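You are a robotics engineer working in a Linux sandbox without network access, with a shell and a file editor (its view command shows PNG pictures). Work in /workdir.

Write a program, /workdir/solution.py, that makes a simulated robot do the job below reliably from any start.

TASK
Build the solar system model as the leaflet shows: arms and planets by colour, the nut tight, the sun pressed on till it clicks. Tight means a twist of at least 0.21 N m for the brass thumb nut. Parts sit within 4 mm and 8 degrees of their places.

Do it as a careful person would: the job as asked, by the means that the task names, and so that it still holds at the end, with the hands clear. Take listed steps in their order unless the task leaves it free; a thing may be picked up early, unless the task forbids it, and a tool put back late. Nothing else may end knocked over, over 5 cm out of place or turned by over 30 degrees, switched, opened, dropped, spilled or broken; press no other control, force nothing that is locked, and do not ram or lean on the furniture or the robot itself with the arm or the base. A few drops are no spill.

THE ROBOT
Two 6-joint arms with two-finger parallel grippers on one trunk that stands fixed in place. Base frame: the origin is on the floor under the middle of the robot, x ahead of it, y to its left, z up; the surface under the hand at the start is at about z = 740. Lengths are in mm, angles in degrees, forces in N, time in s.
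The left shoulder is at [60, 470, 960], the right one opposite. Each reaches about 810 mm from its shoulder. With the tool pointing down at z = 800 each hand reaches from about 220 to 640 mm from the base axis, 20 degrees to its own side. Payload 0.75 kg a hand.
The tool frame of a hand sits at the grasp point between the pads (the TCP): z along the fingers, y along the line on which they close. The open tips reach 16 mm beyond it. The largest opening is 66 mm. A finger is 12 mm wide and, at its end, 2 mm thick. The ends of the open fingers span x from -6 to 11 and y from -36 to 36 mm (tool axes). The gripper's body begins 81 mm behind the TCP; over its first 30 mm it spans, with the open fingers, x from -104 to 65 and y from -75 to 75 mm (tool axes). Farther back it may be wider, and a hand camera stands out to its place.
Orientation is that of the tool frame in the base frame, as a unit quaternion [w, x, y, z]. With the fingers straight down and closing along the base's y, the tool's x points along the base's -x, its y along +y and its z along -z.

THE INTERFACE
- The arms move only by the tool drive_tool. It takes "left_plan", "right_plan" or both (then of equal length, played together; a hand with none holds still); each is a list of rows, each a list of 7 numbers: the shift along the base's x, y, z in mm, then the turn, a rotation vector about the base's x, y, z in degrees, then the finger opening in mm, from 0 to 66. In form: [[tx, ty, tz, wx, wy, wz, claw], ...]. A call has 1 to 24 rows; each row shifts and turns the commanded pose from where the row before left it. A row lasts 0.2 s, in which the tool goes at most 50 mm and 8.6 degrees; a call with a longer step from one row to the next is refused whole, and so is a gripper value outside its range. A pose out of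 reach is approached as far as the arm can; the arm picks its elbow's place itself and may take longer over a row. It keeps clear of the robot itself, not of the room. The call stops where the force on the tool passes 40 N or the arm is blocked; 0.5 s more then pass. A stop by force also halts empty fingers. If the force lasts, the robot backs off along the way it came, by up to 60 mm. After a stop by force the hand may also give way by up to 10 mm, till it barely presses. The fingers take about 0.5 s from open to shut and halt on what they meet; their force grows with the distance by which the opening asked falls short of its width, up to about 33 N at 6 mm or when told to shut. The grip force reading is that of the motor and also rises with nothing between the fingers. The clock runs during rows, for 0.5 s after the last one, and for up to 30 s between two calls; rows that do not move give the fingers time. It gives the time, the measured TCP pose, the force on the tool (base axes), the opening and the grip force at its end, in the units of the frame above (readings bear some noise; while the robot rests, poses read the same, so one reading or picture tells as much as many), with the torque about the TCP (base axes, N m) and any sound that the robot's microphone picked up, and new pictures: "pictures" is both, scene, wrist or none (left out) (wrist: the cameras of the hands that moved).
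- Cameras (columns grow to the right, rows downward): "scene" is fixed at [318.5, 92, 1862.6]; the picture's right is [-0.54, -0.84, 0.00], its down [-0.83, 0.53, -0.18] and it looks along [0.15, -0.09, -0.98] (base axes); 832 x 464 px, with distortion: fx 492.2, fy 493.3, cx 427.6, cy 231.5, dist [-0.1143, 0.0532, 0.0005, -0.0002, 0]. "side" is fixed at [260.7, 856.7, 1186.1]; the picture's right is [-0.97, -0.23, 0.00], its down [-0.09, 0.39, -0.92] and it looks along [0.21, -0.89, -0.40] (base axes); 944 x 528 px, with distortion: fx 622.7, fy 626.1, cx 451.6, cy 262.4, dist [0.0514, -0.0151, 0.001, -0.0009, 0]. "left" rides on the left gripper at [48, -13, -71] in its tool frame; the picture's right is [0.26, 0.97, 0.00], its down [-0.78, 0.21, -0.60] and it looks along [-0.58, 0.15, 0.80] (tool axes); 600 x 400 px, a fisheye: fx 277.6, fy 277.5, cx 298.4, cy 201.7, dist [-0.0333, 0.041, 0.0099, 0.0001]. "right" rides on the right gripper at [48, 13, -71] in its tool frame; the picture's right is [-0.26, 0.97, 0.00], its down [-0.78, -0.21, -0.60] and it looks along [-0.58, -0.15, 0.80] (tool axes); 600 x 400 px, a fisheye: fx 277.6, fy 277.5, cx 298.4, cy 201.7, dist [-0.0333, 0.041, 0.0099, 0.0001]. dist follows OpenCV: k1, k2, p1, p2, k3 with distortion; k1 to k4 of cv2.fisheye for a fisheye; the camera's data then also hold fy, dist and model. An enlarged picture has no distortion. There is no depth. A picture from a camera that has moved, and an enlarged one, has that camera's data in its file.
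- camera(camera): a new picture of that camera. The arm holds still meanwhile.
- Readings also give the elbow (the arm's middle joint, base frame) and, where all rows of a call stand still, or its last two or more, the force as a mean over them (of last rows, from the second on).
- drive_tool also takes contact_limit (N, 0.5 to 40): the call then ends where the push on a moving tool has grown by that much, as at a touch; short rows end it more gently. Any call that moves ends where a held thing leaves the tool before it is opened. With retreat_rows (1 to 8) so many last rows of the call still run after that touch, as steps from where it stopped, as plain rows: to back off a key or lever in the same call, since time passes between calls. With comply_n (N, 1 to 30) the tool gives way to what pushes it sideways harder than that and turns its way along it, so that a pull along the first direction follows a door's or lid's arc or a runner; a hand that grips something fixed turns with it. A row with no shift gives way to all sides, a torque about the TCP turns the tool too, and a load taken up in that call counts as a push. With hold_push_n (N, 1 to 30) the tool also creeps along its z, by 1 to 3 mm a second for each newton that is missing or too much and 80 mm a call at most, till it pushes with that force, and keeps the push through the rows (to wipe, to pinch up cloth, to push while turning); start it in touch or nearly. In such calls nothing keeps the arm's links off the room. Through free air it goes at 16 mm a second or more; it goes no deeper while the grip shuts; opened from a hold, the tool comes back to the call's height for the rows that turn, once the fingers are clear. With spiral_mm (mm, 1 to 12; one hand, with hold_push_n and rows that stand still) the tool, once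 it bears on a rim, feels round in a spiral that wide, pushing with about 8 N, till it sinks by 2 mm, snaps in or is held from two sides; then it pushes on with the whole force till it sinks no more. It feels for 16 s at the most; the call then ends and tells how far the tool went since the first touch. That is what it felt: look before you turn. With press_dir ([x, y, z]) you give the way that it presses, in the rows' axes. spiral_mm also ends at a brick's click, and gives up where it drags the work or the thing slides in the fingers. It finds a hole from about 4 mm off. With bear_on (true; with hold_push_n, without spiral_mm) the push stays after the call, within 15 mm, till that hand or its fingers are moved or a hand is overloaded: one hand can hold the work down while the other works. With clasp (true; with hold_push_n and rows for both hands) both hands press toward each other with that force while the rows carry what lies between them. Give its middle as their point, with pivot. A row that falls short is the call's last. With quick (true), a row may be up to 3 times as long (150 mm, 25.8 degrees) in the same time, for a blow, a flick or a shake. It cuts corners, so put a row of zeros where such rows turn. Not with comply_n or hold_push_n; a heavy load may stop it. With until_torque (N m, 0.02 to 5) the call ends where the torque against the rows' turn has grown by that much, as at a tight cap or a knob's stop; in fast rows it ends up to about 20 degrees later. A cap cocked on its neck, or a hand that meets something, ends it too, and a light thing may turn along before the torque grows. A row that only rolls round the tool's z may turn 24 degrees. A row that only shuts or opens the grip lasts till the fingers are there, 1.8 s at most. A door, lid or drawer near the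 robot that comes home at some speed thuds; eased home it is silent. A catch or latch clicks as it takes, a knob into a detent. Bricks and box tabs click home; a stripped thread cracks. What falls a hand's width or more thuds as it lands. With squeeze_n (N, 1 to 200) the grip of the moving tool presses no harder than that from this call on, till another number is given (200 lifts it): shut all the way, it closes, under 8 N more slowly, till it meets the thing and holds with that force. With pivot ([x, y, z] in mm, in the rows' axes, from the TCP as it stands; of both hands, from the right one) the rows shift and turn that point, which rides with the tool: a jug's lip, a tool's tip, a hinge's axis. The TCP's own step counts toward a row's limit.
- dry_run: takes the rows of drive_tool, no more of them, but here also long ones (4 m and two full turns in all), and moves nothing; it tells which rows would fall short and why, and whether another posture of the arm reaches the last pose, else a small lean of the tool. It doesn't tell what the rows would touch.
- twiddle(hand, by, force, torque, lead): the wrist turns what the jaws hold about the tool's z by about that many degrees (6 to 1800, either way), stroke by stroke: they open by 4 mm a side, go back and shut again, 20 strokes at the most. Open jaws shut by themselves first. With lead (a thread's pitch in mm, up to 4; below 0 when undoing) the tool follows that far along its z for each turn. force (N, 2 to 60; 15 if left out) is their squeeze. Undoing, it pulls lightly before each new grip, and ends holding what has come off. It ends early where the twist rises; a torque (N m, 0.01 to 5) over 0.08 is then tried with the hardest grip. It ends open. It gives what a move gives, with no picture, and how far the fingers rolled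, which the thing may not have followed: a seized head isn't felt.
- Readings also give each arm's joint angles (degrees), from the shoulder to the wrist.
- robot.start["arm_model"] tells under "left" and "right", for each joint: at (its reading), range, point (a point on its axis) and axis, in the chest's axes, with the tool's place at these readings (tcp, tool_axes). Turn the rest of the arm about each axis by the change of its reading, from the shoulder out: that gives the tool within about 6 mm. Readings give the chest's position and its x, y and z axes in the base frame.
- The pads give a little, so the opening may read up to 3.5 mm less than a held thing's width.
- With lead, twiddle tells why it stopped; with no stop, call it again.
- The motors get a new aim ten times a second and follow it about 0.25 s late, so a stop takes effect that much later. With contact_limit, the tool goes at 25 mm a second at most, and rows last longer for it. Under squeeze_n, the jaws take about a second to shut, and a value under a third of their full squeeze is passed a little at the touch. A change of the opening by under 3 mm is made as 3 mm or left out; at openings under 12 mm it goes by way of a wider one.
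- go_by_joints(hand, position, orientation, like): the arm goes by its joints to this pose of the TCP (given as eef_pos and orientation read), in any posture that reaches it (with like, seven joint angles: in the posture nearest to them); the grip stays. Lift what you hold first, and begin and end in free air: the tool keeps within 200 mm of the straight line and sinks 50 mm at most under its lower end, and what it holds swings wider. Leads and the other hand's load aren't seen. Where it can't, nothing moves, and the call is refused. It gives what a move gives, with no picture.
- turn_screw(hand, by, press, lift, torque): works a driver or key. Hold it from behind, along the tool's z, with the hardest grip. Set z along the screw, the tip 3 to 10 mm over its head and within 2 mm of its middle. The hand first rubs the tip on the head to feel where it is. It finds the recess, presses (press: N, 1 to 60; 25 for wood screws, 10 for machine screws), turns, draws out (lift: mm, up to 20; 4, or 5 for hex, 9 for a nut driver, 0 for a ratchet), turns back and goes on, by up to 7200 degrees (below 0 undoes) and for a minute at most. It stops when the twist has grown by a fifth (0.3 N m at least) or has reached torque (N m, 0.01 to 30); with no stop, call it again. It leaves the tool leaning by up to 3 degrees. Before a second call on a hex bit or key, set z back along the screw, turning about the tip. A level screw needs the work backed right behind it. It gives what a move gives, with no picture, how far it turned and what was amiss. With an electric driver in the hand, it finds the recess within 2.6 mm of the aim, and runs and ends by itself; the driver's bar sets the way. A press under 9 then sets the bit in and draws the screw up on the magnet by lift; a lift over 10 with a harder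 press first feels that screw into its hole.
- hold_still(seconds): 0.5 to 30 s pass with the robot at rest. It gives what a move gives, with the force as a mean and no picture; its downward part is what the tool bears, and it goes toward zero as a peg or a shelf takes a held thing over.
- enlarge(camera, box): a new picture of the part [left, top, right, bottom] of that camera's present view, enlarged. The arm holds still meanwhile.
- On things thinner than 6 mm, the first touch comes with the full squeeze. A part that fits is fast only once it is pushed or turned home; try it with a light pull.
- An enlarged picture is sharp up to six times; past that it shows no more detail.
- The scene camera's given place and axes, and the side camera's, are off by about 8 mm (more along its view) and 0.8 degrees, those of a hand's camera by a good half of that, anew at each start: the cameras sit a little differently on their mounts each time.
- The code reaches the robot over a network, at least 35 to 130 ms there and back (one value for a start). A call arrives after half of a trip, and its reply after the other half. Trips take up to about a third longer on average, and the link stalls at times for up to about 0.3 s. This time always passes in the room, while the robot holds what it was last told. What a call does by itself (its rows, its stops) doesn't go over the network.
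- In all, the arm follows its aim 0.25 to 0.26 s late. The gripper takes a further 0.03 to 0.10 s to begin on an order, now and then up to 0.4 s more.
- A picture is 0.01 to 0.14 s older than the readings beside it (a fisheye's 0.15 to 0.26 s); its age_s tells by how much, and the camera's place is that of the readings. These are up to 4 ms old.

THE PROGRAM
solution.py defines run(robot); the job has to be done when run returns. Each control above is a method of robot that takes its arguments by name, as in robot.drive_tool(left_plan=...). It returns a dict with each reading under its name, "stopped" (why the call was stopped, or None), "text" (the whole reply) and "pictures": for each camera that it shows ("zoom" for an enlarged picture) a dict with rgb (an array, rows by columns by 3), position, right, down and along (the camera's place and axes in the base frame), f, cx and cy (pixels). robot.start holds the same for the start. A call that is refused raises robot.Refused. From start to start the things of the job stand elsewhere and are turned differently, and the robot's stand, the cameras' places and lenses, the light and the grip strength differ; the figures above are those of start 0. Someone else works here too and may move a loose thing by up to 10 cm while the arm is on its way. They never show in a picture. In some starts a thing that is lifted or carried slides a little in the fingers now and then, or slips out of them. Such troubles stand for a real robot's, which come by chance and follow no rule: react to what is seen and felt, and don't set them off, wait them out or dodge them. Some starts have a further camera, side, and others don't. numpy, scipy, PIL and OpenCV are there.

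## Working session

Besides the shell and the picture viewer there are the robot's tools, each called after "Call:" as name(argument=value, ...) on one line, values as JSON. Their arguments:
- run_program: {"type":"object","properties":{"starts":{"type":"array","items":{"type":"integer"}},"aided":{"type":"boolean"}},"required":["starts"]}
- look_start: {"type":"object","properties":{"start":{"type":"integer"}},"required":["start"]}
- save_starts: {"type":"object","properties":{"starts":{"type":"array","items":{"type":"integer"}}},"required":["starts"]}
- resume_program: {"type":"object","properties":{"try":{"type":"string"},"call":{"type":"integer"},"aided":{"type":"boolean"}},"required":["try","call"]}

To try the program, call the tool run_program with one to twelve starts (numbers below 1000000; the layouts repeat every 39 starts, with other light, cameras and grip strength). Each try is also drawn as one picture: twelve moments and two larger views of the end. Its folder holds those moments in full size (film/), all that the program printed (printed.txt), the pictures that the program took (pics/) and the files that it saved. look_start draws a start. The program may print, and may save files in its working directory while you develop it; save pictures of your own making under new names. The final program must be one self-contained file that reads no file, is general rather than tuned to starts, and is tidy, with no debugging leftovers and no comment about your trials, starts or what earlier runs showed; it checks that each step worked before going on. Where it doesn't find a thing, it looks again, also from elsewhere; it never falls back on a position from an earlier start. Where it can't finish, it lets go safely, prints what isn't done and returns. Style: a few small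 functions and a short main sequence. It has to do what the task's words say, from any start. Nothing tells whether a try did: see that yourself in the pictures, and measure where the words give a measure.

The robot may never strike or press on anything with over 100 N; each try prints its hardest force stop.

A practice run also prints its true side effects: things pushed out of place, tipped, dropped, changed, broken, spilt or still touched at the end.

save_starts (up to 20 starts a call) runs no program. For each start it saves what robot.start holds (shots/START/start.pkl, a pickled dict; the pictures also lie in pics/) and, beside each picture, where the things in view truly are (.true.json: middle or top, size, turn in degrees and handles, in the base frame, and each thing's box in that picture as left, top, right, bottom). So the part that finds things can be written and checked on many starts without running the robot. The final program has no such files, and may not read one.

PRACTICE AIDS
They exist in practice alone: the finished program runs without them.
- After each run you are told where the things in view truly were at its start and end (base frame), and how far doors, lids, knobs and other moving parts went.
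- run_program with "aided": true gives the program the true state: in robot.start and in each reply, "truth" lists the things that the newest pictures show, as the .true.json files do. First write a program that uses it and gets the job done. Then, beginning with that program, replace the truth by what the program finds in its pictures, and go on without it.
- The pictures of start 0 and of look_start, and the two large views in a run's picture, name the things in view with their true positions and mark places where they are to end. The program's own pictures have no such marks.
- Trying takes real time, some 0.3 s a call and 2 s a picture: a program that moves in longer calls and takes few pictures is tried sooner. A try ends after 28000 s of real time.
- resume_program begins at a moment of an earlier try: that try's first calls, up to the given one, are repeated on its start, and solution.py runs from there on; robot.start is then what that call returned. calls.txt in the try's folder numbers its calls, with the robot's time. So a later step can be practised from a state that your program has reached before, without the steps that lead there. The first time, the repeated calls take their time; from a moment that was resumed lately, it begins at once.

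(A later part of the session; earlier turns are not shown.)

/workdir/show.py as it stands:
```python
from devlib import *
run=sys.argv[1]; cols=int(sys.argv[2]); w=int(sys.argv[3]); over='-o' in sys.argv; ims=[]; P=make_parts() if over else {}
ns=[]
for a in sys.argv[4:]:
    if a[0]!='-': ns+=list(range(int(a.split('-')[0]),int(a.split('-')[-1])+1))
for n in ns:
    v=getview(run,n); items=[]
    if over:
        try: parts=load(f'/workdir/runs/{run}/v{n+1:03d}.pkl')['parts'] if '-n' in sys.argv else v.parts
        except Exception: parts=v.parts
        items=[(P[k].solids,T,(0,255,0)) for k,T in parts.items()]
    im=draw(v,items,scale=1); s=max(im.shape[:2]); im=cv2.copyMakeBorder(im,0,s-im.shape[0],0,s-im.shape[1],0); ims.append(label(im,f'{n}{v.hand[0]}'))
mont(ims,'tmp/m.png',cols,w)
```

Call:
run_program(starts=[75,85,80,81,43,44,45,47,49,50,52])

```text
start 75: the program ran to its end; ended at 1197 s after 554 calls; force stops 0; side effects: none; picture: runs/041_start75/film.png
truly, at the start (base frame, mm): solar system base middle [437.0, 62.0, 794.0], turned -107.0 degrees; mercury arm middle [436.0, 439.0, 771.0], turned -90.0 degrees; venus arm middle [608.0, 454.0, 757.0], turned -156.0 degrees; earth arm middle [407.0, 289.0, 757.0], turned 86.0 degrees; mars arm middle [540.0, 307.0, 757.0], turned 100.0 degrees; jupiter arm middle [501.0, 462.0, 758.0], turned -58.0 degrees; saturn arm middle [318.0, 468.0, 758.0], turned -77.0 degrees; uranus arm middle [599.0, 288.0, 757.0], turned 54.0 degrees; neptune arm middle [437.0, 303.0, 771.0], turned -90.0 degrees; mercury ball middle [458.0, -248.0, 767.0], turned -102.0 degrees; venus ball middle [454.0, -294.0, 770.0], turned 174.0 degrees; earth ball middle [501.0, -302.0, 771.0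], turned 5.0 degrees; mars ball middle [359.0, -127.0, 758.0], turned 0.0 degrees; jupiter ball middle [572.0, -261.0, 781.0], turned -96.0 degrees; saturn ball middle [419.0, -139.0, 766.0], turned -178.0 degrees; uranus ball middle [447.0, -371.0, 774.0], turned -150.0 degrees
truly, at the end (base frame, mm): solar system base middle [437.0, 62.0, 794.0], turned -107.0 degrees; mercury arm middle [436.0, 439.0, 771.0], turned -90.0 degrees; venus arm middle [608.0, 454.0, 757.0], turned -156.0 degrees; earth arm middle [407.0, 289.0, 757.0], turned 86.0 degrees; mars arm middle [540.0, 307.0, 757.0], turned 100.0 degrees; jupiter arm middle [501.0, 462.0, 758.0], turned -58.0 degrees; saturn arm middle [318.0, 468.0, 758.0], turned -77.0 degrees; uranus arm middle [599.0, 288.0, 757.0], turned 54.0 degrees; neptune arm middle [437.0, 303.0, 771.0], turned -90.0 degrees; mercury ball middle [458.0, -248.0, 767.0], turned -102.0 degrees; venus ball middle [454.0, -294.0, 770.0], turned 174.0 degrees; earth ball middle [501.0, -302.0, 771.0], turned 5.0 degrees; mars ball middle [526.0, -507.0, 758.0], turned -93.0 degrees; jupiter ball middle [547.0, -198.0, 772.0], turned -122.0 degrees; saturn ball middle [430.0, -496.0, 766.0], turned 82.0 degrees; uranus ball middle [447.0, -371.0, 774.0], turned -150.0 degrees
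The model is not finished, because the neptune is nowhere to be seen.
Not fitted: mercury arm, mercury, venus arm, venus, earth arm, earth, mars arm, mars, jupiter arm, jupiter, saturn arm, saturn, uranus arm, uranus, neptune arm, neptune, sun, clamp disc, nut, ring
Not made fast: sun, nut

start 85: the program ran to its end; ended at 3881 s after 1933 calls; force stops 0; side effects: none; picture: runs/041_start85/film.png
truly, at the start (base frame, mm): solar system base middle [502.0, -17.0, 794.0], turned 18.0 degrees; mercury arm middle [455.0, 396.0, 749.0], turned -4.0 degrees; venus arm middle [565.0, 300.0, 757.0], turned 103.0 degrees; earth arm middle [332.0, 205.0, 757.0], turned -109.0 degrees; mars arm middle [471.0, 208.0, 757.0], turned 5.0 degrees; jupiter arm middle [519.0, 315.0, 771.0], turned -88.0 degrees; saturn arm middle [328.0, 265.0, 757.0], turned 33.0 degrees; uranus arm middle [601.0, 201.0, 771.0], turned -88.0 degrees; neptune arm middle [466.0, 147.0, 757.0], turned -32.0 degrees; mercury ball middle [469.0, -471.0, 767.0], turned 75.0 degrees; venus ball middle [449.0, -348.0, 770.0], turned -149.0 degrees; earth ball middle [605.0, -388.0, 771.0], turned 10.0 degrees; mars ball middle [366.0, -164.0, 758.0], turned -76.0 degrees; jupiter ball middle [372.0, -332.0, 781.0], turned 18.0 degrees; saturn ball middle [427.0, -226.0, 766.0], turned 104.0 degrees; uranus ball middle [418.0, -444.0, 774.0], turned 52.0 degrees
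truly, at the end (base frame, mm): solar system base middle [370.0, -48.0, 794.0], turned 17.0 degrees; mercury arm middle [330.0, -81.0, 784.0], turned -141.0 degrees; venus arm middle [365.0, -106.0, 784.0], turned -95.0 degrees; earth arm middle [413.0, -96.0, 784.0], turned -46.0 degrees; mars arm middle [441.0, -55.0, 784.0], turned -5.0 degrees; jupiter arm middle [431.0, 1.0, 784.0], turned 39.0 degrees; saturn arm middle [375.0, 38.0, 784.0], turned 88.0 degrees; uranus arm middle [311.0, 26.0, 784.0], turned 128.0 degrees; neptune arm middle [268.0, -46.0, 784.0], turned -180.0 degrees; mercury ball middle [314.0, -94.0, 806.0], turned 72.0 degrees; venus ball middle [362.0, -133.0, 809.0], turned 136.0 degrees; earth ball middle [437.0, -121.0, 810.0], turned 58.0 degrees; mars ball middle [481.0, -59.0, 808.0], turned 2.0 degrees; jupiter ball middle [468.0, 31.0, 820.0], turned -110.0 degrees; saturn ball middle [377.0, 94.0, 816.0], turned 20.0 degrees; uranus ball middle [272.0, 76.0, 813.0], turned 30.0 degrees
The model is not finished, because the left hand has no free way.
Not fitted: neptune
Not made fast: nothing

start 80: the program ran to its end; ended at 4498 s after 2277 calls; force stops 1, the hardest at 54 N; side effects: none; picture: runs/041_start80/film.png
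truly, at the start (base frame, mm): solar system base middle [485.0, -114.0, 794.0], turned 1.0 degrees; mercury arm middle [527.0, 328.0, 757.0], turned -40.0 degrees; venus arm middle [698.0, 306.0, 757.0], turned 118.0 degrees; earth arm middle [405.0, 183.0, 757.0], turned 24.0 degrees; mars arm middle [590.0, 169.0, 771.0], turned -90.0 degrees; jupiter arm middle [590.0, 309.0, 771.0], turned -90.0 degrees; saturn arm middle [449.0, 262.0, 757.0], turned -172.0 degrees; uranus arm middle [701.0, 201.0, 758.0], turned 138.0 degrees; neptune arm middle [420.0, 147.0, 757.0], turned 33.0 degrees; mercury ball middle [658.0, -385.0, 767.0], turned 176.0 degrees; venus ball middle [481.0, -402.0, 770.0], turned 117.0 degrees; earth ball middle [615.0, -454.0, 771.0], turned 148.0 degrees; mars ball middle [386.0, -238.0, 758.0], turned -136.0 degrees; jupiter ball middle [420.0, -440.0, 781.0], turned 110.0 degrees; saturn ball middle [549.0, -347.0, 777.0], turned 64.0 degrees; uranus ball middle [515.0, -484.0, 774.0], turned 154.0 degrees
truly, at the end (base frame, mm): solar system base middle [431.0, -107.0, 794.0], turned 4.0 degrees; mercury arm middle [385.0, -130.0, 784.0], turned -154.0 degrees; venus arm middle [413.0, -162.0, 784.0], turned -109.0 degrees; earth arm middle [461.0, -164.0, 784.0], turned -62.0 degrees; mars arm middle [499.0, -128.0, 784.0], turned -17.0 degrees; jupiter arm middle [501.0, -70.0, 784.0], turned 28.0 degrees; saturn arm middle [456.0, -24.0, 784.0], turned 74.0 degrees; uranus arm middle [387.0, -23.0, 784.0], turned 118.0 degrees; neptune arm middle [334.0, -74.0, 784.0], turned 161.0 degrees; mercury ball middle [367.0, -139.0, 806.0], turned -86.0 degrees; venus ball middle [404.0, -187.0, 809.0], turned 126.0 degrees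; earth ball middle [477.0, -193.0, 810.0], turned 173.0 degrees; mars ball middle [537.0, -139.0, 808.0], turned -26.0 degrees; jupiter ball middle [543.0, -48.0, 820.0], turned -104.0 degrees; saturn ball middle [471.0, 30.0, 816.0], turned 145.0 degrees; uranus ball middle [356.0, 32.0, 813.0], turned -111.0 degrees
The model is not finished, because dev time.
Not fitted: nothing
Not made fast: nothing

start 81: the program ran to its end; ended at 3617 s after 1832 calls; force stops 0; side effects: none; picture: runs/041_start81/film.png
truly, at the start (base frame, mm): solar system base middle [402.0, 4.0, 794.0], turned -15.0 degrees; mercury arm middle [431.0, 462.0, 758.0], turned -15.0 degrees; venus arm middle [601.0, 437.0, 771.0], turned -83.0 degrees; earth arm middle [357.0, 249.0, 757.0], turned 98.0 degrees; mars arm middle [545.0, 268.0, 771.0], turned -83.0 degrees; jupiter arm middle [521.0, 401.0, 757.0], turned 62.0 degrees; saturn arm middle [330.0, 432.0, 757.0], turned -110.0 degrees; uranus arm middle [618.0, 301.0, 771.0], turned -83.0 degrees; neptune arm middle [418.0, 304.0, 757.0], turned 2.0 degrees; mercury ball middle [473.0, -310.0, 767.0], turned 118.0 degrees; venus ball middle [491.0, -263.0, 770.0], turned 3.0 degrees; earth ball middle [605.0, -288.0, 771.0], turned 10.0 degrees; mars ball middle [416.0, -132.0, 758.0], turned -62.0 degrees; jupiter ball middle [365.0, -268.0, 781.0], turned -77.0 degrees; saturn ball middle [544.0, -94.0, 766.0], turned 10.0 degrees; uranus ball middle [447.0, -371.0, 774.0], turned -150.0 degrees
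truly, at the end (base frame, mm): solar system base middle [387.0, -19.0, 794.0], turned -17.0 degrees; mercury arm middle [336.0, -24.0, 784.0], turned -173.0 degrees; venus arm middle [350.0, -64.0, 784.0], turned -129.0 degrees; earth arm middle [393.0, -83.0, 784.0], turned -85.0 degrees; mars arm middle [442.0, -64.0, 784.0], turned -40.0 degrees; jupiter arm middle [465.0, -12.0, 784.0], turned 5.0 degrees; saturn arm middle [442.0, 49.0, 784.0], turned 51.0 degrees; uranus arm middle [379.0, 76.0, 784.0], turned 95.0 degrees; neptune arm middle [308.0, 47.0, 784.0], turned 141.0 degrees; mercury ball middle [316.0, -26.0, 806.0], turned -21.0 degrees; venus ball middle [333.0, -85.0, 809.0], turned 91.0 degrees; earth ball middle [396.0, -116.0, 810.0], turned 150.0 degrees; mars ball middle [472.0, -89.0, 808.0], turned -107.0 degrees; jupiter ball middle [513.0, -8.0, 820.0], turned 61.0 degrees; saturn ball middle [477.0, 92.0, 816.0], turned 84.0 degrees; uranus ball middle [374.0, 139.0, 813.0], turned 166.0 degrees
The model is built.

start 43: the program ran to its end; ended at 3638 s after 1833 calls; force stops 0; side effects: none; picture: runs/041_start43/film.png
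truly, at the start (base frame, mm): solar system base middle [567.0, -36.0, 794.0], turned 171.0 degrees; mercury arm middle [483.0, 334.0, 757.0], turned -45.0 degrees; venus arm middle [562.0, 301.0, 757.0], turned 89.0 degrees; earth arm middle [324.0, 231.0, 758.0], turned 10.0 degrees; mars arm middle [529.0, 176.0, 771.0], turned -90.0 degrees; jupiter arm middle [529.0, 317.0, 771.0], turned -90.0 degrees; saturn arm middle [360.0, 387.0, 756.0], turned -99.0 degrees; uranus arm middle [653.0, 208.0, 758.0], turned -150.0 degrees; neptune arm middle [427.0, 119.0, 757.0], turned 87.0 degrees; mercury ball middle [615.0, -326.0, 767.0], turned -114.0 degrees; venus ball middle [500.0, -358.0, 770.0], turned -28.0 degrees; earth ball middle [430.0, -391.0, 771.0], turned 107.0 degrees; mars ball middle [351.0, -122.0, 758.0], turned -141.0 degrees; jupiter ball middle [363.0, -388.0, 781.0], turned 113.0 degrees; saturn ball middle [357.0, -189.0, 766.0], turned -48.0 degrees; uranus ball middle [446.0, -467.0, 774.0], turned -147.0 degrees
truly, at the end (base frame, mm): solar system base middle [374.0, -94.0, 794.0], turned 163.0 degrees; mercury arm middle [425.0, -89.0, 784.0], turned 6.0 degrees; venus arm middle [411.0, -49.0, 784.0], turned 51.0 degrees; earth arm middle [368.0, -30.0, 784.0], turned 96.0 degrees; mars arm middle [319.0, -48.0, 784.0], turned 140.0 degrees; jupiter arm middle [296.0, -101.0, 784.0], turned -175.0 degrees; saturn arm middle [319.0, -160.0, 784.0], turned -130.0 degrees; uranus arm middle [384.0, -188.0, 784.0], turned -84.0 degrees; neptune arm middle [454.0, -158.0, 784.0], turned -38.0 degrees; mercury ball middle [446.0, -86.0, 806.0], turned 46.0 degrees; venus ball middle [428.0, -27.0, 809.0], turned 84.0 degrees;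 earth ball middle [364.0, 4.0, 810.0], turned -149.0 degrees; mars ball middle [288.0, -23.0, 808.0], turned -65.0 degrees; jupiter ball middle [249.0, -105.0, 820.0], turned 112.0 degrees; saturn ball middle [283.0, -202.0, 816.0], turned -79.0 degrees; uranus ball middle [390.0, -251.0, 813.0], turned -158.0 degrees
The model is built.

start 44: the program ran to its end; ended at 4135 s after 2103 calls; force stops 0; side effects: none; picture: runs/041_start44/film.png
truly, at the start (base frame, mm): solar system base middle [532.0, 4.0, 794.0], turned -52.0 degrees; mercury arm middle [468.0, 459.0, 757.0], turned -74.0 degrees; venus arm middle [569.0, 402.0, 757.0], turned 137.0 degrees; earth arm middle [372.0, 265.0, 771.0], turned -90.0 degrees; mars arm middle [507.0, 330.0, 757.0], turned -67.0 degrees; jupiter arm middle [532.0, 476.0, 757.0], turned -86.0 degrees; saturn arm middle [317.0, 452.0, 756.0], turned 41.0 degrees; uranus arm middle [636.0, 250.0, 757.0], turned 80.0 degrees; neptune arm middle [449.0, 303.0, 771.0], turned -90.0 degrees; mercury ball middle [490.0, -284.0, 767.0], turned 160.0 degrees; venus ball middle [498.0, -236.0, 770.0], turned 8.0 degrees; earth ball middle [559.0, -235.0, 771.0], turned 173.0 degrees; mars ball middle [453.0, -190.0, 769.0], turned 45.0 degrees; jupiter ball middle [368.0, -288.0, 781.0], turned 110.0 degrees; saturn ball middle [352.0, -68.0, 766.0], turned 84.0 degrees; uranus ball middle [591.0, -291.0, 774.0], turned -170.0 degrees
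truly, at the end (base frame, mm): solar system base middle [385.0, -56.0, 794.0], turned -39.0 degrees; mercury arm middle [336.0, -40.0, 784.0], turned 160.0 degrees; venus arm middle [334.0, -83.0, 784.0], turned -153.0 degrees; earth arm middle [366.0, -118.0, 784.0], turned -107.0 degrees; mars arm middle [419.0, -118.0, 784.0], turned -61.0 degrees; jupiter arm middle [461.0, -77.0, 784.0], turned -16.0 degrees; saturn arm middle [461.0, -15.0, 784.0], turned 29.0 degrees; uranus arm middle [412.0, 35.0, 784.0], turned 74.0 degrees; neptune arm middle [336.0, 35.0, 784.0], turned 119.0 degrees; mercury ball middle [317.0, -33.0, 806.0], turned -87.0 degrees; venus ball middle [310.0, -95.0, 809.0], turned -27.0 degrees; earth ball middle [356.0, -150.0, 810.0], turned -74.0 degrees; mars ball middle [439.0, -153.0, 808.0], turned 117.0 degrees; jupiter ball middle [507.0, -90.0, 820.0], turned -126.0 degrees; saturn ball middle [510.0, 12.0, 816.0], turned 126.0 degrees; uranus ball middle [430.0, 96.0, 813.0], turned -158.0 degrees
The model is built.

start 45: the program ran to its end; ended at 3431 s after 1786 calls; force stops 0; side effects: none; picture: runs/041_start45/film.png
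truly, at the start (base frame, mm): solar system base middle [471.0, -76.0, 794.0], turned -21.0 degrees; mercury arm middle [400.0, 295.0, 765.0], turned -93.0 degrees; venus arm middle [646.0, 273.0, 757.0], turned 134.0 degrees; earth arm middle [359.0, 115.0, 753.0], turned 139.0 degrees; mars arm middle [492.0, 231.0, 757.0], turned -14.0 degrees; jupiter arm middle [532.0, 368.0, 758.0], turned -115.0 degrees; saturn arm middle [322.0, 340.0, 758.0], turned -105.0 degrees; uranus arm middle [605.0, 195.0, 771.0], turned -94.0 degrees; neptune arm middle [462.0, 305.0, 757.0], turned -3.0 degrees; mercury ball middle [422.0, -416.0, 767.0], turned -83.0 degrees; venus ball middle [561.0, -373.0, 770.0], turned -7.0 degrees; earth ball middle [451.0, -336.0, 771.0], turned -129.0 degrees; mars ball middle [358.0, -236.0, 758.0], turned 42.0 degrees; jupiter ball middle [377.0, -369.0, 781.0], turned 90.0 degrees; saturn ball middle [515.0, -292.0, 777.0], turned 6.0 degrees; uranus ball middle [447.0, -471.0, 774.0], turned -150.0 degrees
truly, at the end (base frame, mm): solar system base middle [379.0, -78.0, 794.0], turned -38.0 degrees; mercury arm middle [329.0, -64.0, 784.0], turned 164.0 degrees; venus arm middle [328.0, -107.0, 784.0], turned -150.0 degrees; earth arm middle [361.0, -141.0, 784.0], turned -106.0 degrees; mars arm middle [413.0, -141.0, 784.0], turned -61.0 degrees; jupiter arm middle [454.0, -99.0, 784.0], turned -15.0 degrees; saturn arm middle [454.0, -36.0, 784.0], turned 29.0 degrees; uranus arm middle [403.0, 13.0, 784.0], turned 75.0 degrees; neptune arm middle [329.0, 12.0, 784.0], turned 119.0 degrees; mercury ball middle [309.0, -58.0, 806.0], turned -172.0 degrees; venus ball middle [304.0, -120.0, 809.0], turned -57.0 degrees;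 earth ball middle [353.0, -173.0, 810.0], turned 74.0 degrees; mars ball middle [433.0, -175.0, 808.0], turned -69.0 degrees; jupiter ball middle [501.0, -111.0, 820.0], turned -11.0 degrees; saturn ball middle [503.0, -9.0, 816.0], turned 24.0 degrees; uranus ball middle [419.0, 75.0, 813.0], turned -1.0 degrees
The model is built.

start 47: the program ran to its end; ended at 4032 s after 1762 calls; force stops 0; side effects: none; picture: runs/041_start47/film.png
truly, at the start (base frame, mm): solar system base middle [369.0, 32.0, 794.0], turned -145.0 degrees; mercury arm middle [421.0, 354.0, 757.0], turned -24.0 degrees; venus arm middle [582.0, 410.0, 757.0], turned -128.0 degrees; earth arm middle [296.0, 232.0, 757.0], turned -134.0 degrees; mars arm middle [518.0, 248.0, 757.0], turned 160.0 degrees; jupiter arm middle [479.0, 426.0, 758.0], turned -105.0 degrees; saturn arm middle [320.0, 394.0, 758.0], turned 18.0 degrees; uranus arm middle [551.0, 250.0, 771.0], turned -95.0 degrees; neptune arm middle [375.0, 335.0, 757.0], turned -104.0 degrees; mercury ball middle [380.0, -421.0, 767.0], turned 81.0 degrees; venus ball middle [412.0, -285.0, 770.0], turned 71.0 degrees; earth ball middle [508.0, -323.0, 771.0], turned -174.0 degrees; mars ball middle [329.0, -235.0, 769.0], turned 80.0 degrees; jupiter ball middle [318.0, -338.0, 781.0], turned 110.0 degrees; saturn ball middle [466.0, -199.0, 766.0], turned 29.0 degrees; uranus ball middle [335.0, -278.0, 774.0], turned 178.0 degrees
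truly, at the end (base frame, mm): solar system base middle [347.0, 0.0, 794.0], turned -147.0 degrees; mercury arm middle [376.0, 42.0, 784.0], turned 56.0 degrees; venus arm middle [337.0, 57.0, 784.0], turned 99.0 degrees; earth arm middle [293.0, 36.0, 784.0], turned 145.0 degrees; mars arm middle [277.0, -13.0, 784.0], turned -170.0 degrees; jupiter arm middle [303.0, -66.0, 784.0], turned -123.0 degrees; saturn arm middle [366.0, -85.0, 784.0], turned -76.0 degrees; uranus arm middle [425.0, -54.0, 784.0], turned -34.0 degrees; neptune arm middle [448.0, 18.0, 784.0], turned 11.0 degrees; mercury ball middle [380.0, -421.0, 767.0], turned 81.0 degrees; venus ball middle [333.0, 83.0, 809.0], turned -119.0 degrees; earth ball middle [266.0, 55.0, 810.0], turned -113.0 degrees; mars ball middle [237.0, -21.0, 808.0], turned -57.0 degrees; jupiter ball middle [318.0, -338.0, 781.0], turned 110.0 degrees; saturn ball middle [466.0, -199.0, 766.0], turned 29.0 degrees; uranus ball middle [335.0, -278.0, 774.0], turned 178.0 degrees
The model is not finished, because no hand can bring the mercury to its place.
Not fitted: mercury, jupiter, saturn, uranus, neptune, ring
Not made fast: nothing

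start 49: the program ran to its end; ended at 4331 s after 2074 calls; force stops 0; side effects: none; picture: runs/041_start49/film.png
truly, at the start (base frame, mm): solar system base middle [563.0, 37.0, 794.0], turned 178.0 degrees; mercury arm middle [418.0, 383.0, 757.0], turned 96.0 degrees; venus arm middle [624.0, 451.0, 757.0], turned 138.0 degrees; earth arm middle [325.0, 340.0, 757.0], turned -92.0 degrees; mars arm middle [541.0, 254.0, 757.0], turned -49.0 degrees; jupiter arm middle [475.0, 429.0, 761.0], turned 124.0 degrees; saturn arm middle [333.0, 423.0, 758.0], turned -51.0 degrees; uranus arm middle [588.0, 321.0, 757.0], turned 74.0 degrees; neptune arm middle [487.0, 281.0, 757.0], turned -82.0 degrees; mercury ball middle [418.0, -235.0, 767.0], turned 172.0 degrees; venus ball middle [486.0, -254.0, 770.0], turned 25.0 degrees; earth ball middle [566.0, -246.0, 771.0], turned 45.0 degrees; mars ball middle [397.0, -162.0, 769.0], turned -176.0 degrees; jupiter ball middle [362.0, -268.0, 781.0], turned 106.0 degrees; saturn ball middle [509.0, -157.0, 777.0], turned 64.0 degrees; uranus ball middle [448.0, -318.0, 774.0], turned 178.0 degrees
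truly, at the end (base frame, mm): solar system base middle [398.0, -26.0, 794.0], turned 157.0 degrees; mercury arm middle [449.0, -26.0, 784.0], turned -1.0 degrees; venus arm middle [439.0, 15.0, 784.0], turned 45.0 degrees; earth arm middle [397.0, 39.0, 784.0], turned 91.0 degrees; mars arm middle [347.0, 24.0, 784.0], turned 136.0 degrees; jupiter arm middle [319.0, -26.0, 784.0], turned 179.0 degrees; saturn arm middle [336.0, -86.0, 784.0], turned -136.0 degrees; uranus arm middle [398.0, -121.0, 784.0], turned -90.0 degrees; neptune arm middle [470.0, -99.0, 784.0], turned -46.0 degrees; mercury ball middle [470.0, -27.0, 806.0], turned 7.0 degrees; venus ball middle [458.0, 34.0, 809.0], turned 88.0 degrees; earth ball middle [396.0, 72.0, 810.0], turned -22.0 degrees; mars ball middle [319.0, 52.0, 808.0], turned 174.0 degrees; jupiter ball middle [272.0, -25.0, 820.0], turned -53.0 degrees; saturn ball middle [295.0, -124.0, 816.0], turned -125.0 degrees; uranus ball middle [399.0, -184.0, 813.0], turned -25.0 degrees
The model is built.

start 50: the program ran to its end; ended at 2675 s after 1312 calls; force stops 0; side effects: none; picture: runs/041_start50/film.png
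truly, at the start (base frame, mm): solar system base middle [469.0, -48.0, 794.0], turned -105.0 degrees; mercury arm middle [470.0, 341.0, 771.0], turned 51.0 degrees; venus arm middle [649.0, 360.0, 757.0], turned 143.0 degrees; earth arm middle [385.0, 125.0, 754.0], turned 66.0 degrees; mars arm middle [532.0, 190.0, 771.0], turned -92.0 degrees; jupiter arm middle [537.0, 330.0, 771.0], turned -92.0 degrees; saturn arm middle [403.0, 334.0, 757.0], turned 156.0 degrees; uranus arm middle [658.0, 266.0, 758.0], turned 100.0 degrees; neptune arm middle [457.0, 224.0, 771.0], turned -92.0 degrees; mercury ball middle [354.0, -349.0, 767.0], turned -172.0 degrees; venus ball middle [547.0, -340.0, 770.0], turned 171.0 degrees; earth ball middle [624.0, -369.0, 771.0], turned 142.0 degrees; mars ball middle [368.0, -305.0, 769.0], turned 60.0 degrees; jupiter ball middle [369.0, -416.0, 781.0], turned -79.0 degrees; saturn ball middle [376.0, -247.0, 766.0], turned 102.0 degrees; uranus ball middle [439.0, -410.0, 774.0], turned 54.0 degrees
truly, at the end (base frame, mm): solar system base middle [384.0, -74.0, 794.0], turned -112.0 degrees; mercury arm middle [384.0, -21.0, 784.0], turned 90.0 degrees; venus arm middle [342.0, -33.0, 783.0], turned 135.0 degrees; earth arm middle [319.0, -74.0, 783.0], turned -180.0 degrees; mars arm middle [333.0, -124.0, 783.0], turned -135.0 degrees; jupiter arm middle [384.0, -153.0, 782.0], turned -90.0 degrees; saturn arm middle [446.0, -135.0, 781.0], turned -45.0 degrees; uranus arm middle [479.0, -73.0, 781.0], turned 0.0 degrees; neptune arm middle [456.0, 0.0, 780.0], turned 45.0 degrees; mercury ball middle [354.0, -349.0, 767.0], turned -172.0 degrees; venus ball middle [547.0, -340.0, 770.0], turned 171.0 degrees;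 earth ball middle [624.0, -369.0, 771.0], turned 142.0 degrees; mars ball middle [368.0, -305.0, 769.0], turned 60.0 degrees; jupiter ball middle [369.0, -416.0, 781.0], turned -79.0 degrees; saturn ball middle [499.0, -578.0, 766.0], turned -114.0 degrees; uranus ball middle [439.0, -410.0, 774.0], turned 54.0 degrees
The model is not finished, because the left fingers met something.
Not fitted: mercury, venus, earth, mars, jupiter, saturn, uranus, neptune, sun, ring
Not made fast: sun, nut

start 52: the program ran to its end; ended at 3636 s after 1596 calls; force stops 2, the hardest at 40 N; side effects: none; picture: runs/041_start52/film.png
truly, at the start (base frame, mm): solar system base middle [490.0, 3.0, 794.0], turned 125.0 degrees; mercury arm middle [353.0, 346.0, 757.0], turned 53.0 degrees; venus arm middle [551.0, 393.0, 757.0], turned 7.0 degrees; earth arm middle [315.0, 213.0, 757.0], turned 28.0 degrees; mars arm middle [454.0, 240.0, 757.0], turned 30.0 degrees; jupiter arm middle [473.0, 363.0, 771.0], turned -85.0 degrees; saturn arm middle [299.0, 363.0, 757.0], turned 106.0 degrees; uranus arm middle [608.0, 259.0, 758.0], turned 138.0 degrees; neptune arm middle [405.0, 248.0, 771.0], turned -85.0 degrees; mercury ball middle [422.0, -364.0, 767.0], turned -104.0 degrees; venus ball middle [504.0, -291.0, 770.0], turned -97.0 degrees; earth ball middle [555.0, -338.0, 771.0], turned 10.0 degrees; mars ball middle [389.0, -187.0, 758.0], turned -51.0 degrees; jupiter ball middle [303.0, -317.0, 781.0], turned -152.0 degrees; saturn ball middle [314.0, -174.0, 766.0], turned -44.0 degrees; uranus ball middle [397.0, -421.0, 774.0], turned -150.0 degrees
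truly, at the end (base frame, mm): solar system base middle [390.0, -40.0, 794.0], turned 138.0 degrees; mercury arm middle [439.0, -57.0, 784.0], turned -19.0 degrees; venus arm middle [443.0, -15.0, 784.0], turned 24.0 degrees; earth arm middle [409.0, 22.0, 784.0], turned 75.0 degrees; mars arm middle [359.0, 24.0, 784.0], turned 115.0 degrees; jupiter arm middle [316.0, -13.0, 784.0], turned 160.0 degrees; saturn arm middle [311.0, -77.0, 784.0], turned -155.0 degrees; uranus arm middle [358.0, -129.0, 784.0], turned -110.0 degrees; neptune arm middle [434.0, -133.0, 784.0], turned -65.0 degrees; mercury ball middle [422.0, -364.0, 767.0], turned -104.0 degrees; venus ball middle [467.0, -5.0, 809.0], turned -77.0 degrees; earth ball middle [418.0, 54.0, 810.0], turned -14.0 degrees; mars ball middle [342.0, 61.0, 808.0], turned -171.0 degrees; jupiter ball middle [303.0, -317.0, 781.0], turned -152.0 degrees; saturn ball middle [392.0, 516.0, 758.0], turned 14.0 degrees; uranus ball middle [397.0, -421.0, 774.0], turned -150.0 degrees
The model is not finished, because no hand can bring the venus to its place.
Not fitted: mercury, venus, jupiter, saturn, uranus, neptune, ring
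Not made fast: nothing
```

```bash
cd /workdir; for s in 75 85 80 81 43 44 45 47 49 50 52; do echo "== $s $(grep -c TROUBLE runs/041_start$s/log.txt) $(tail -1 runs/041_start$s/log.txt)"; grep TROUBLE runs/041_start$s/log.txt | sed -E 's/^\[[0-9]+ c[0-9]+ t([0-9]+)\] TROUBLE/\1/' | cut -c1-80 | awk '{t=$1; $1=""; if($0!=p){printf "%s%s%s", (n>1?" x"n:""), (p?"; ":""), t $0; n=1} else n++; p=$0} END{print (n>1?" x"n:"")}'; done
```

```text
== 75 0 [1826 c554 t1197] END cpu 180.58 rss 447

== 85 15 [7420 c1933 t3881] END cpu 689.99 rss 267
822 the earth arm has shifted in the fingers x3; 1281 the left fingers met something x2; 3528 the neptune arm is not where it was; 3577 the neptune has shifted in the fingers; 3703 the neptune does not go on to its seat; 3810 the left hand has no free way x7
== 80 10 [8384 c2277 t4498] END cpu 753.04 rss 370
1254 the venus arm does not go on to its seat; 1343 the venus arm has shifted in the fingers x2; 1433 the venus arm is no longer where it was; 1618 the venus arm does not go on to its seat; 1718 the venus arm has shifted in the fingers x2; 3182 the sun has shifted in the fingers; 3678 the left hand has no free way; 4267 the neptune has shifted in the fingers
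== 81 6 [6953 c1832 t3616] END cpu 581.57 rss 290
1340 the neptune arm has shifted in the fingers; 1630 the right fingers met something; 2509 the earth has shifted in the fingers; 2837 the left hand has no free way; 3154 the hands find no place to pass the saturn x2
== 43 8 [7009 c1833 t3638] END cpu 647.29 rss 315
695 the base slipped out of the right hand x3; 2127 the nut is not to be seen on the post; 2811 the mercury cannot be seated as it is held x2; 3311 the saturn has shifted in the fingers x2
== 44 7 [7650 c2103 t4134] END cpu 700.45 rss 330
730 the mercury is no longer where it was; 2078 the left fingers met something; 2344 the right hand missed the nut; 2670 the right fingers met something; 2863 the mars does not go on to its seat; 3395 the right fingers met something; 3603 a place is out of the right hand's reach
== 45 2 [6681 c1786 t3430] END cpu 486.70 rss 332
1997 the nut is not to be seen on the post x2
== 47 12 [7725 c1762 t4032] END cpu 1326.92 rss 342
1484 the right fingers met something; 2538 the right hand has no free way; 3139 no hand can bring the mercury to its place x10
== 49 12 [8082 c2074 t4331] END cpu 1011.41 rss 318
774 the base slipped out of the left hand; 1099 the base is not where it was; 2386 the sun has shifted in the fingers x2; 2834 no hand can bring the venus to its place x5; 3935 the right hand missed the ring; 4103 the left fingers met something; 4118 the right hand cannot get out of the way
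== 50 13 [4064 c1312 t2675] END cpu 411.61 rss 287
779 no hand can take the neptune out of the way; 1686 the saturn arm has shifted in the fingers x2; 2166 the left fingers met something x10
== 52 10 [7223 c1596 t3636] END cpu 1254.10 rss 327
2803 the venus arm is not where it was; 2840 no hand can bring the venus to its place x9
```

```bash
cd /workdir && grep -nE "neptune( |$)" runs/041_start75/log.txt | grep -v "neptune arm" | cut -c1-150 | head -60; grep -E "STATE|site" runs/041_start75/log.txt | cut -c1-150
```

```text
58:[319 c84 t185] picked out neptune 0.58 0.58 [335.9 -76.6 769.5] 16
195:[929 c270 t604] stem neptune 8.13 8.13 0.14
196:[929 c270 t604] locate neptune 2 0.64 [337.8 -75.5 771. ] 0 2.68
286:[1461 c430 t957] stem neptune 6.40 6.40 0.16
287:[1461 c430 t957] locate neptune 2 0.71 [337.8 -76.2 771.1] 0 0.76
294:[1532 c455 t1005] stem neptune -0.81 -0.81 10.43
295:[1532 c455 t1005] locate neptune 2 0.00 [ 633.1 -507.3  773.9] 10 2.36
297:[1554 c465 t1015] picked out neptune 0.08 0.19 [438.9 355.5 778.2] 63
300:[1569 c469 t1025] stem neptune 6.28 5.04 13.00
301:[1569 c469 t1025] locate neptune 2 0.06 [438.4 357.8 765.2] 113 13.25
303:[1582 c472 t1034] stem neptune 12.18 7.30 7.09
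304:[1582 c472 t1034] locate neptune 3 0.07 [433.  359.1 776.4] 90 7.14
306:[1603 c481 t1040] picked out neptune 0.07 0.16 [425.  373.2 757.8] 45
309:[1616 c485 t1050] stem neptune 7.67 6.32 11.01
310:[1616 c485 t1050] locate neptune 2 0.06 [424.2 365.  770.1] 105 14.83
312:[1627 c488 t1058] stem neptune 11.18 8.74 8.23
313:[1627 c488 t1058] locate neptune 3 0.05 [438.4 362.4 773. ] 103 23.03
322:[1670 c504 t1088] picked out neptune 0.08 0.15 [438.3 344.3 752.7] 100
325:[1686 c508 t1099] stem neptune 5.09 4.15 10.38
326:[1686 c508 t1099] locate neptune 2 0.06 [437.8 363.1 765. ] 107 22.49
328:[1699 c511 t1108] stem neptune 3.41 3.41 6.83
329:[1699 c511 t1108] locate neptune 3 0.06 [427.8 362.6 765.3] 107 24.59
331:[1719 c521 t1118] picked out neptune 0.02 0.13 [420.2 376.3 755.3] 39
334:[1733 c525 t1129] stem neptune 11.24 3.62 28.07
335:[1733 c525 t1129] locate neptune 2 0.06 [435.1 360.1 770.5] 105 26.72
337:[1742 c527 t1134] stem neptune 13.27 4.78 10.53
338:[1742 c527 t1134] locate neptune 3 0.08 [431.8 331.8 774.4] 91 49.78
347:[1789 c543 t1169] picked out neptune 0.11 0.26 [420.5 255.5 760.3] 83
350:[1803 c547 t1178] stem neptune 4.94 1.06 10.40
351:[1803 c547 t1178] locate neptune 2 0.07 [442.8 310.4 762. ] 130 59.29
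353:[1813 c549 t1185] stem neptune 6.24 1.25 17.69
354:[1813 c549 t1185] locate neptune 3 0.05 [440.4 311.9 769.2] 103 60.44
[319 c84 t185] STATE survey
[1192 c355 t786] STATE located
[1192 c355 t786] site [434.6  60.7 740. ] 95.68 52.66 [368. -50. 740.] 8.28
```

```bash
cd /workdir && sed -n 283,297p runs/041_start75/log.txt | cut -c1-170; ./py show.py 041_start75 3 600 $(sed -n 283,297p runs/041_start75/log.txt | grep "pic" | awk '{print $5}' | tail -4 | tr '\n' ' '); ls runs/041_start75 | head -20; cat runs/041_start75/printed.txt | head
```

```text
[1443 c426 t946] locate saturn 3 0.26 [ 429.9 -497.4  773. ] 0 1.05
[1451 c428 t953] pic 140 right
[1459 c430 t957] pic 141 right
[1461 c430 t957] stem neptune 6.40 6.40 0.16
[1461 c430 t957] locate neptune 2 0.71 [337.8 -76.2 771.1] 0 0.76
[1483 c435 t972] pic 142 right
[1483 c435 t972] last look 0.89 [-0.1  0.2 -0.4  0.   0.  -0. ]
[1486 c437 t975] close in [-2.1 -0.6 -0.5 -0.2  0.1  0.3]
[1491 c441 t979] gap 29.10 31.00 [ 1.  -2.2 -1.2  0.   0.2 -0.3]
[1524 c453 t1000] pic 143 right
[1531 c455 t1005] pic 144 right
[1532 c455 t1005] stem neptune -0.81 -0.81 10.43
[1532 c455 t1005] locate neptune 2 0.00 [ 633.1 -507.3  773.9] 10 2.36
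[1554 c465 t1015] pic 145 scene
[1554 c465 t1015] picked out neptune 0.08 0.19 [438.9 355.5 778.2] 63
calls.txt
film
film.png
log.txt
pics
printed.txt
solution.py
state_located.pkl
state_survey.pkl
swings.pkl
v000.pkl
v001.pkl
v002.pkl
v003.pkl
v004.pkl
v005.pkl
v006.pkl
v007.pkl
v008.pkl
v009.pkl
The model is not finished, because the neptune is nowhere to be seen.
Not fitted: mercury arm, mercury, venus arm, venus, earth arm, earth, mars arm, mars, jupiter arm, jupiter, saturn arm, saturn, uranus arm, uranus, neptune arm, neptune, sun, clamp disc, nut, ring
Not made fast: sun, nutTraceback (most recent call last):
  File "/workdir/show.py", line 5, in <module>
    if a[0]!='-': ns+=list(range(int(a.split('-')[0]),int(a.split('-')[-1])+1))
                                 ~~~^^^^^^^^^^^^^^^^^
ValueError: invalid literal for int() with base 10: 'out'
```

View /workdir/runs/041_start75/film.png

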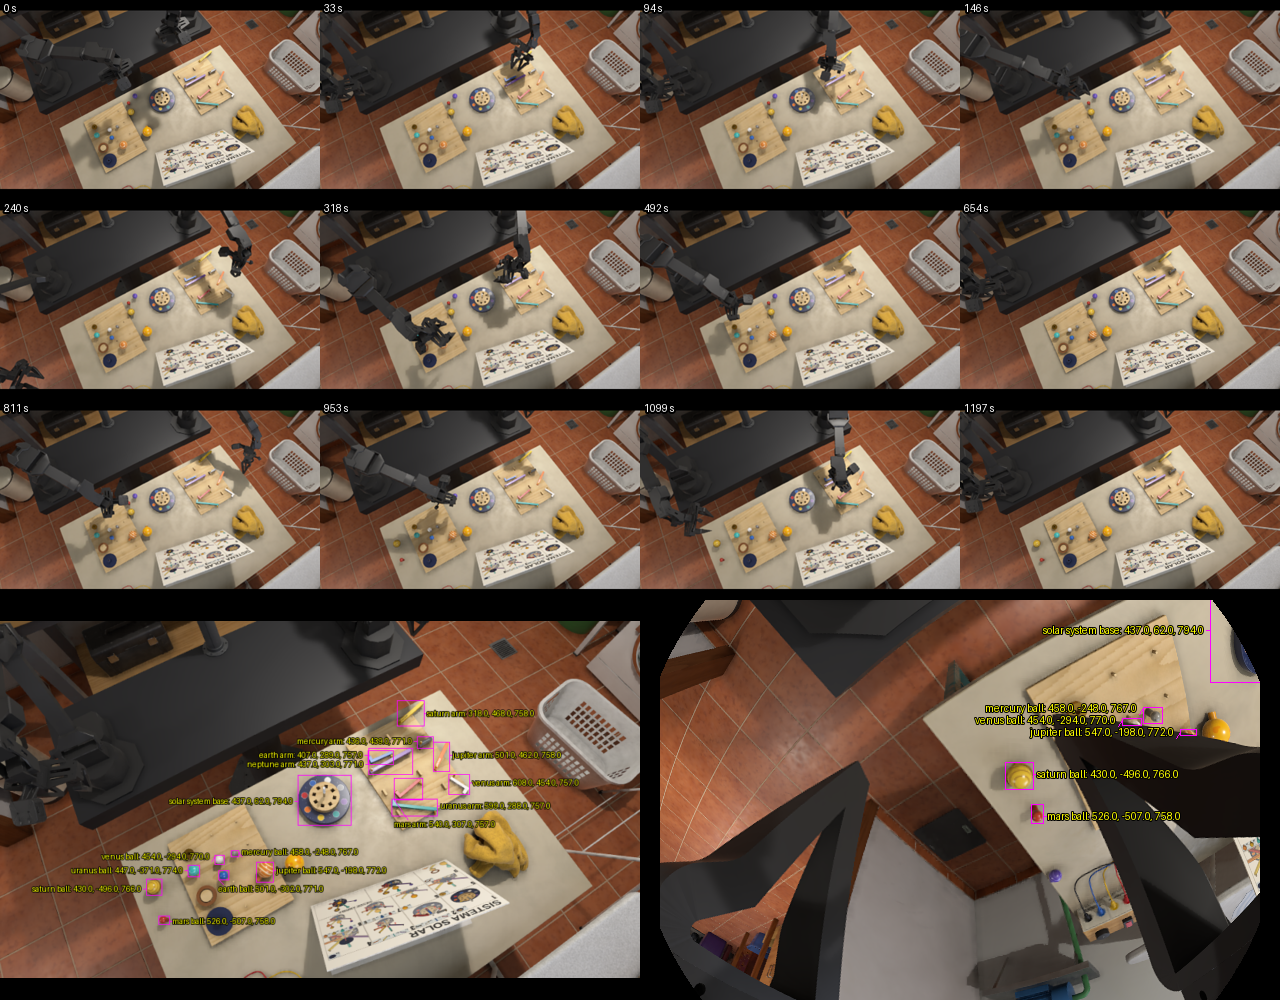

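```bash
cd /workdir && grep -n "pic 1[4-7][0-9]" runs/041_start75/log.txt | awk '{printf "%s:%s ", $5,$6}'; ./py show.py 041_start75 3 600 143 144 145 156 157 158
```

```text
140:right 141:right 142:right 143:right 144:right 145:scene 146:left 147:left 148:left 149:scene 150:left 151:left 152:left 153:left 154:left 155:left 156:left 157:right 158:right 159:right 160:right 161:left 162:left 163:left 164:scene 165:left 166:left 167:left 168:left 169:left 170:left 171:left 172:right 173:right 174:right 175:right 176:left 177:left 178:left 
```

```bash
cd /workdir && ./py show.py 041_start75 3 640 143 144 145 158 159 160 -n
```

```text
(no output)
```

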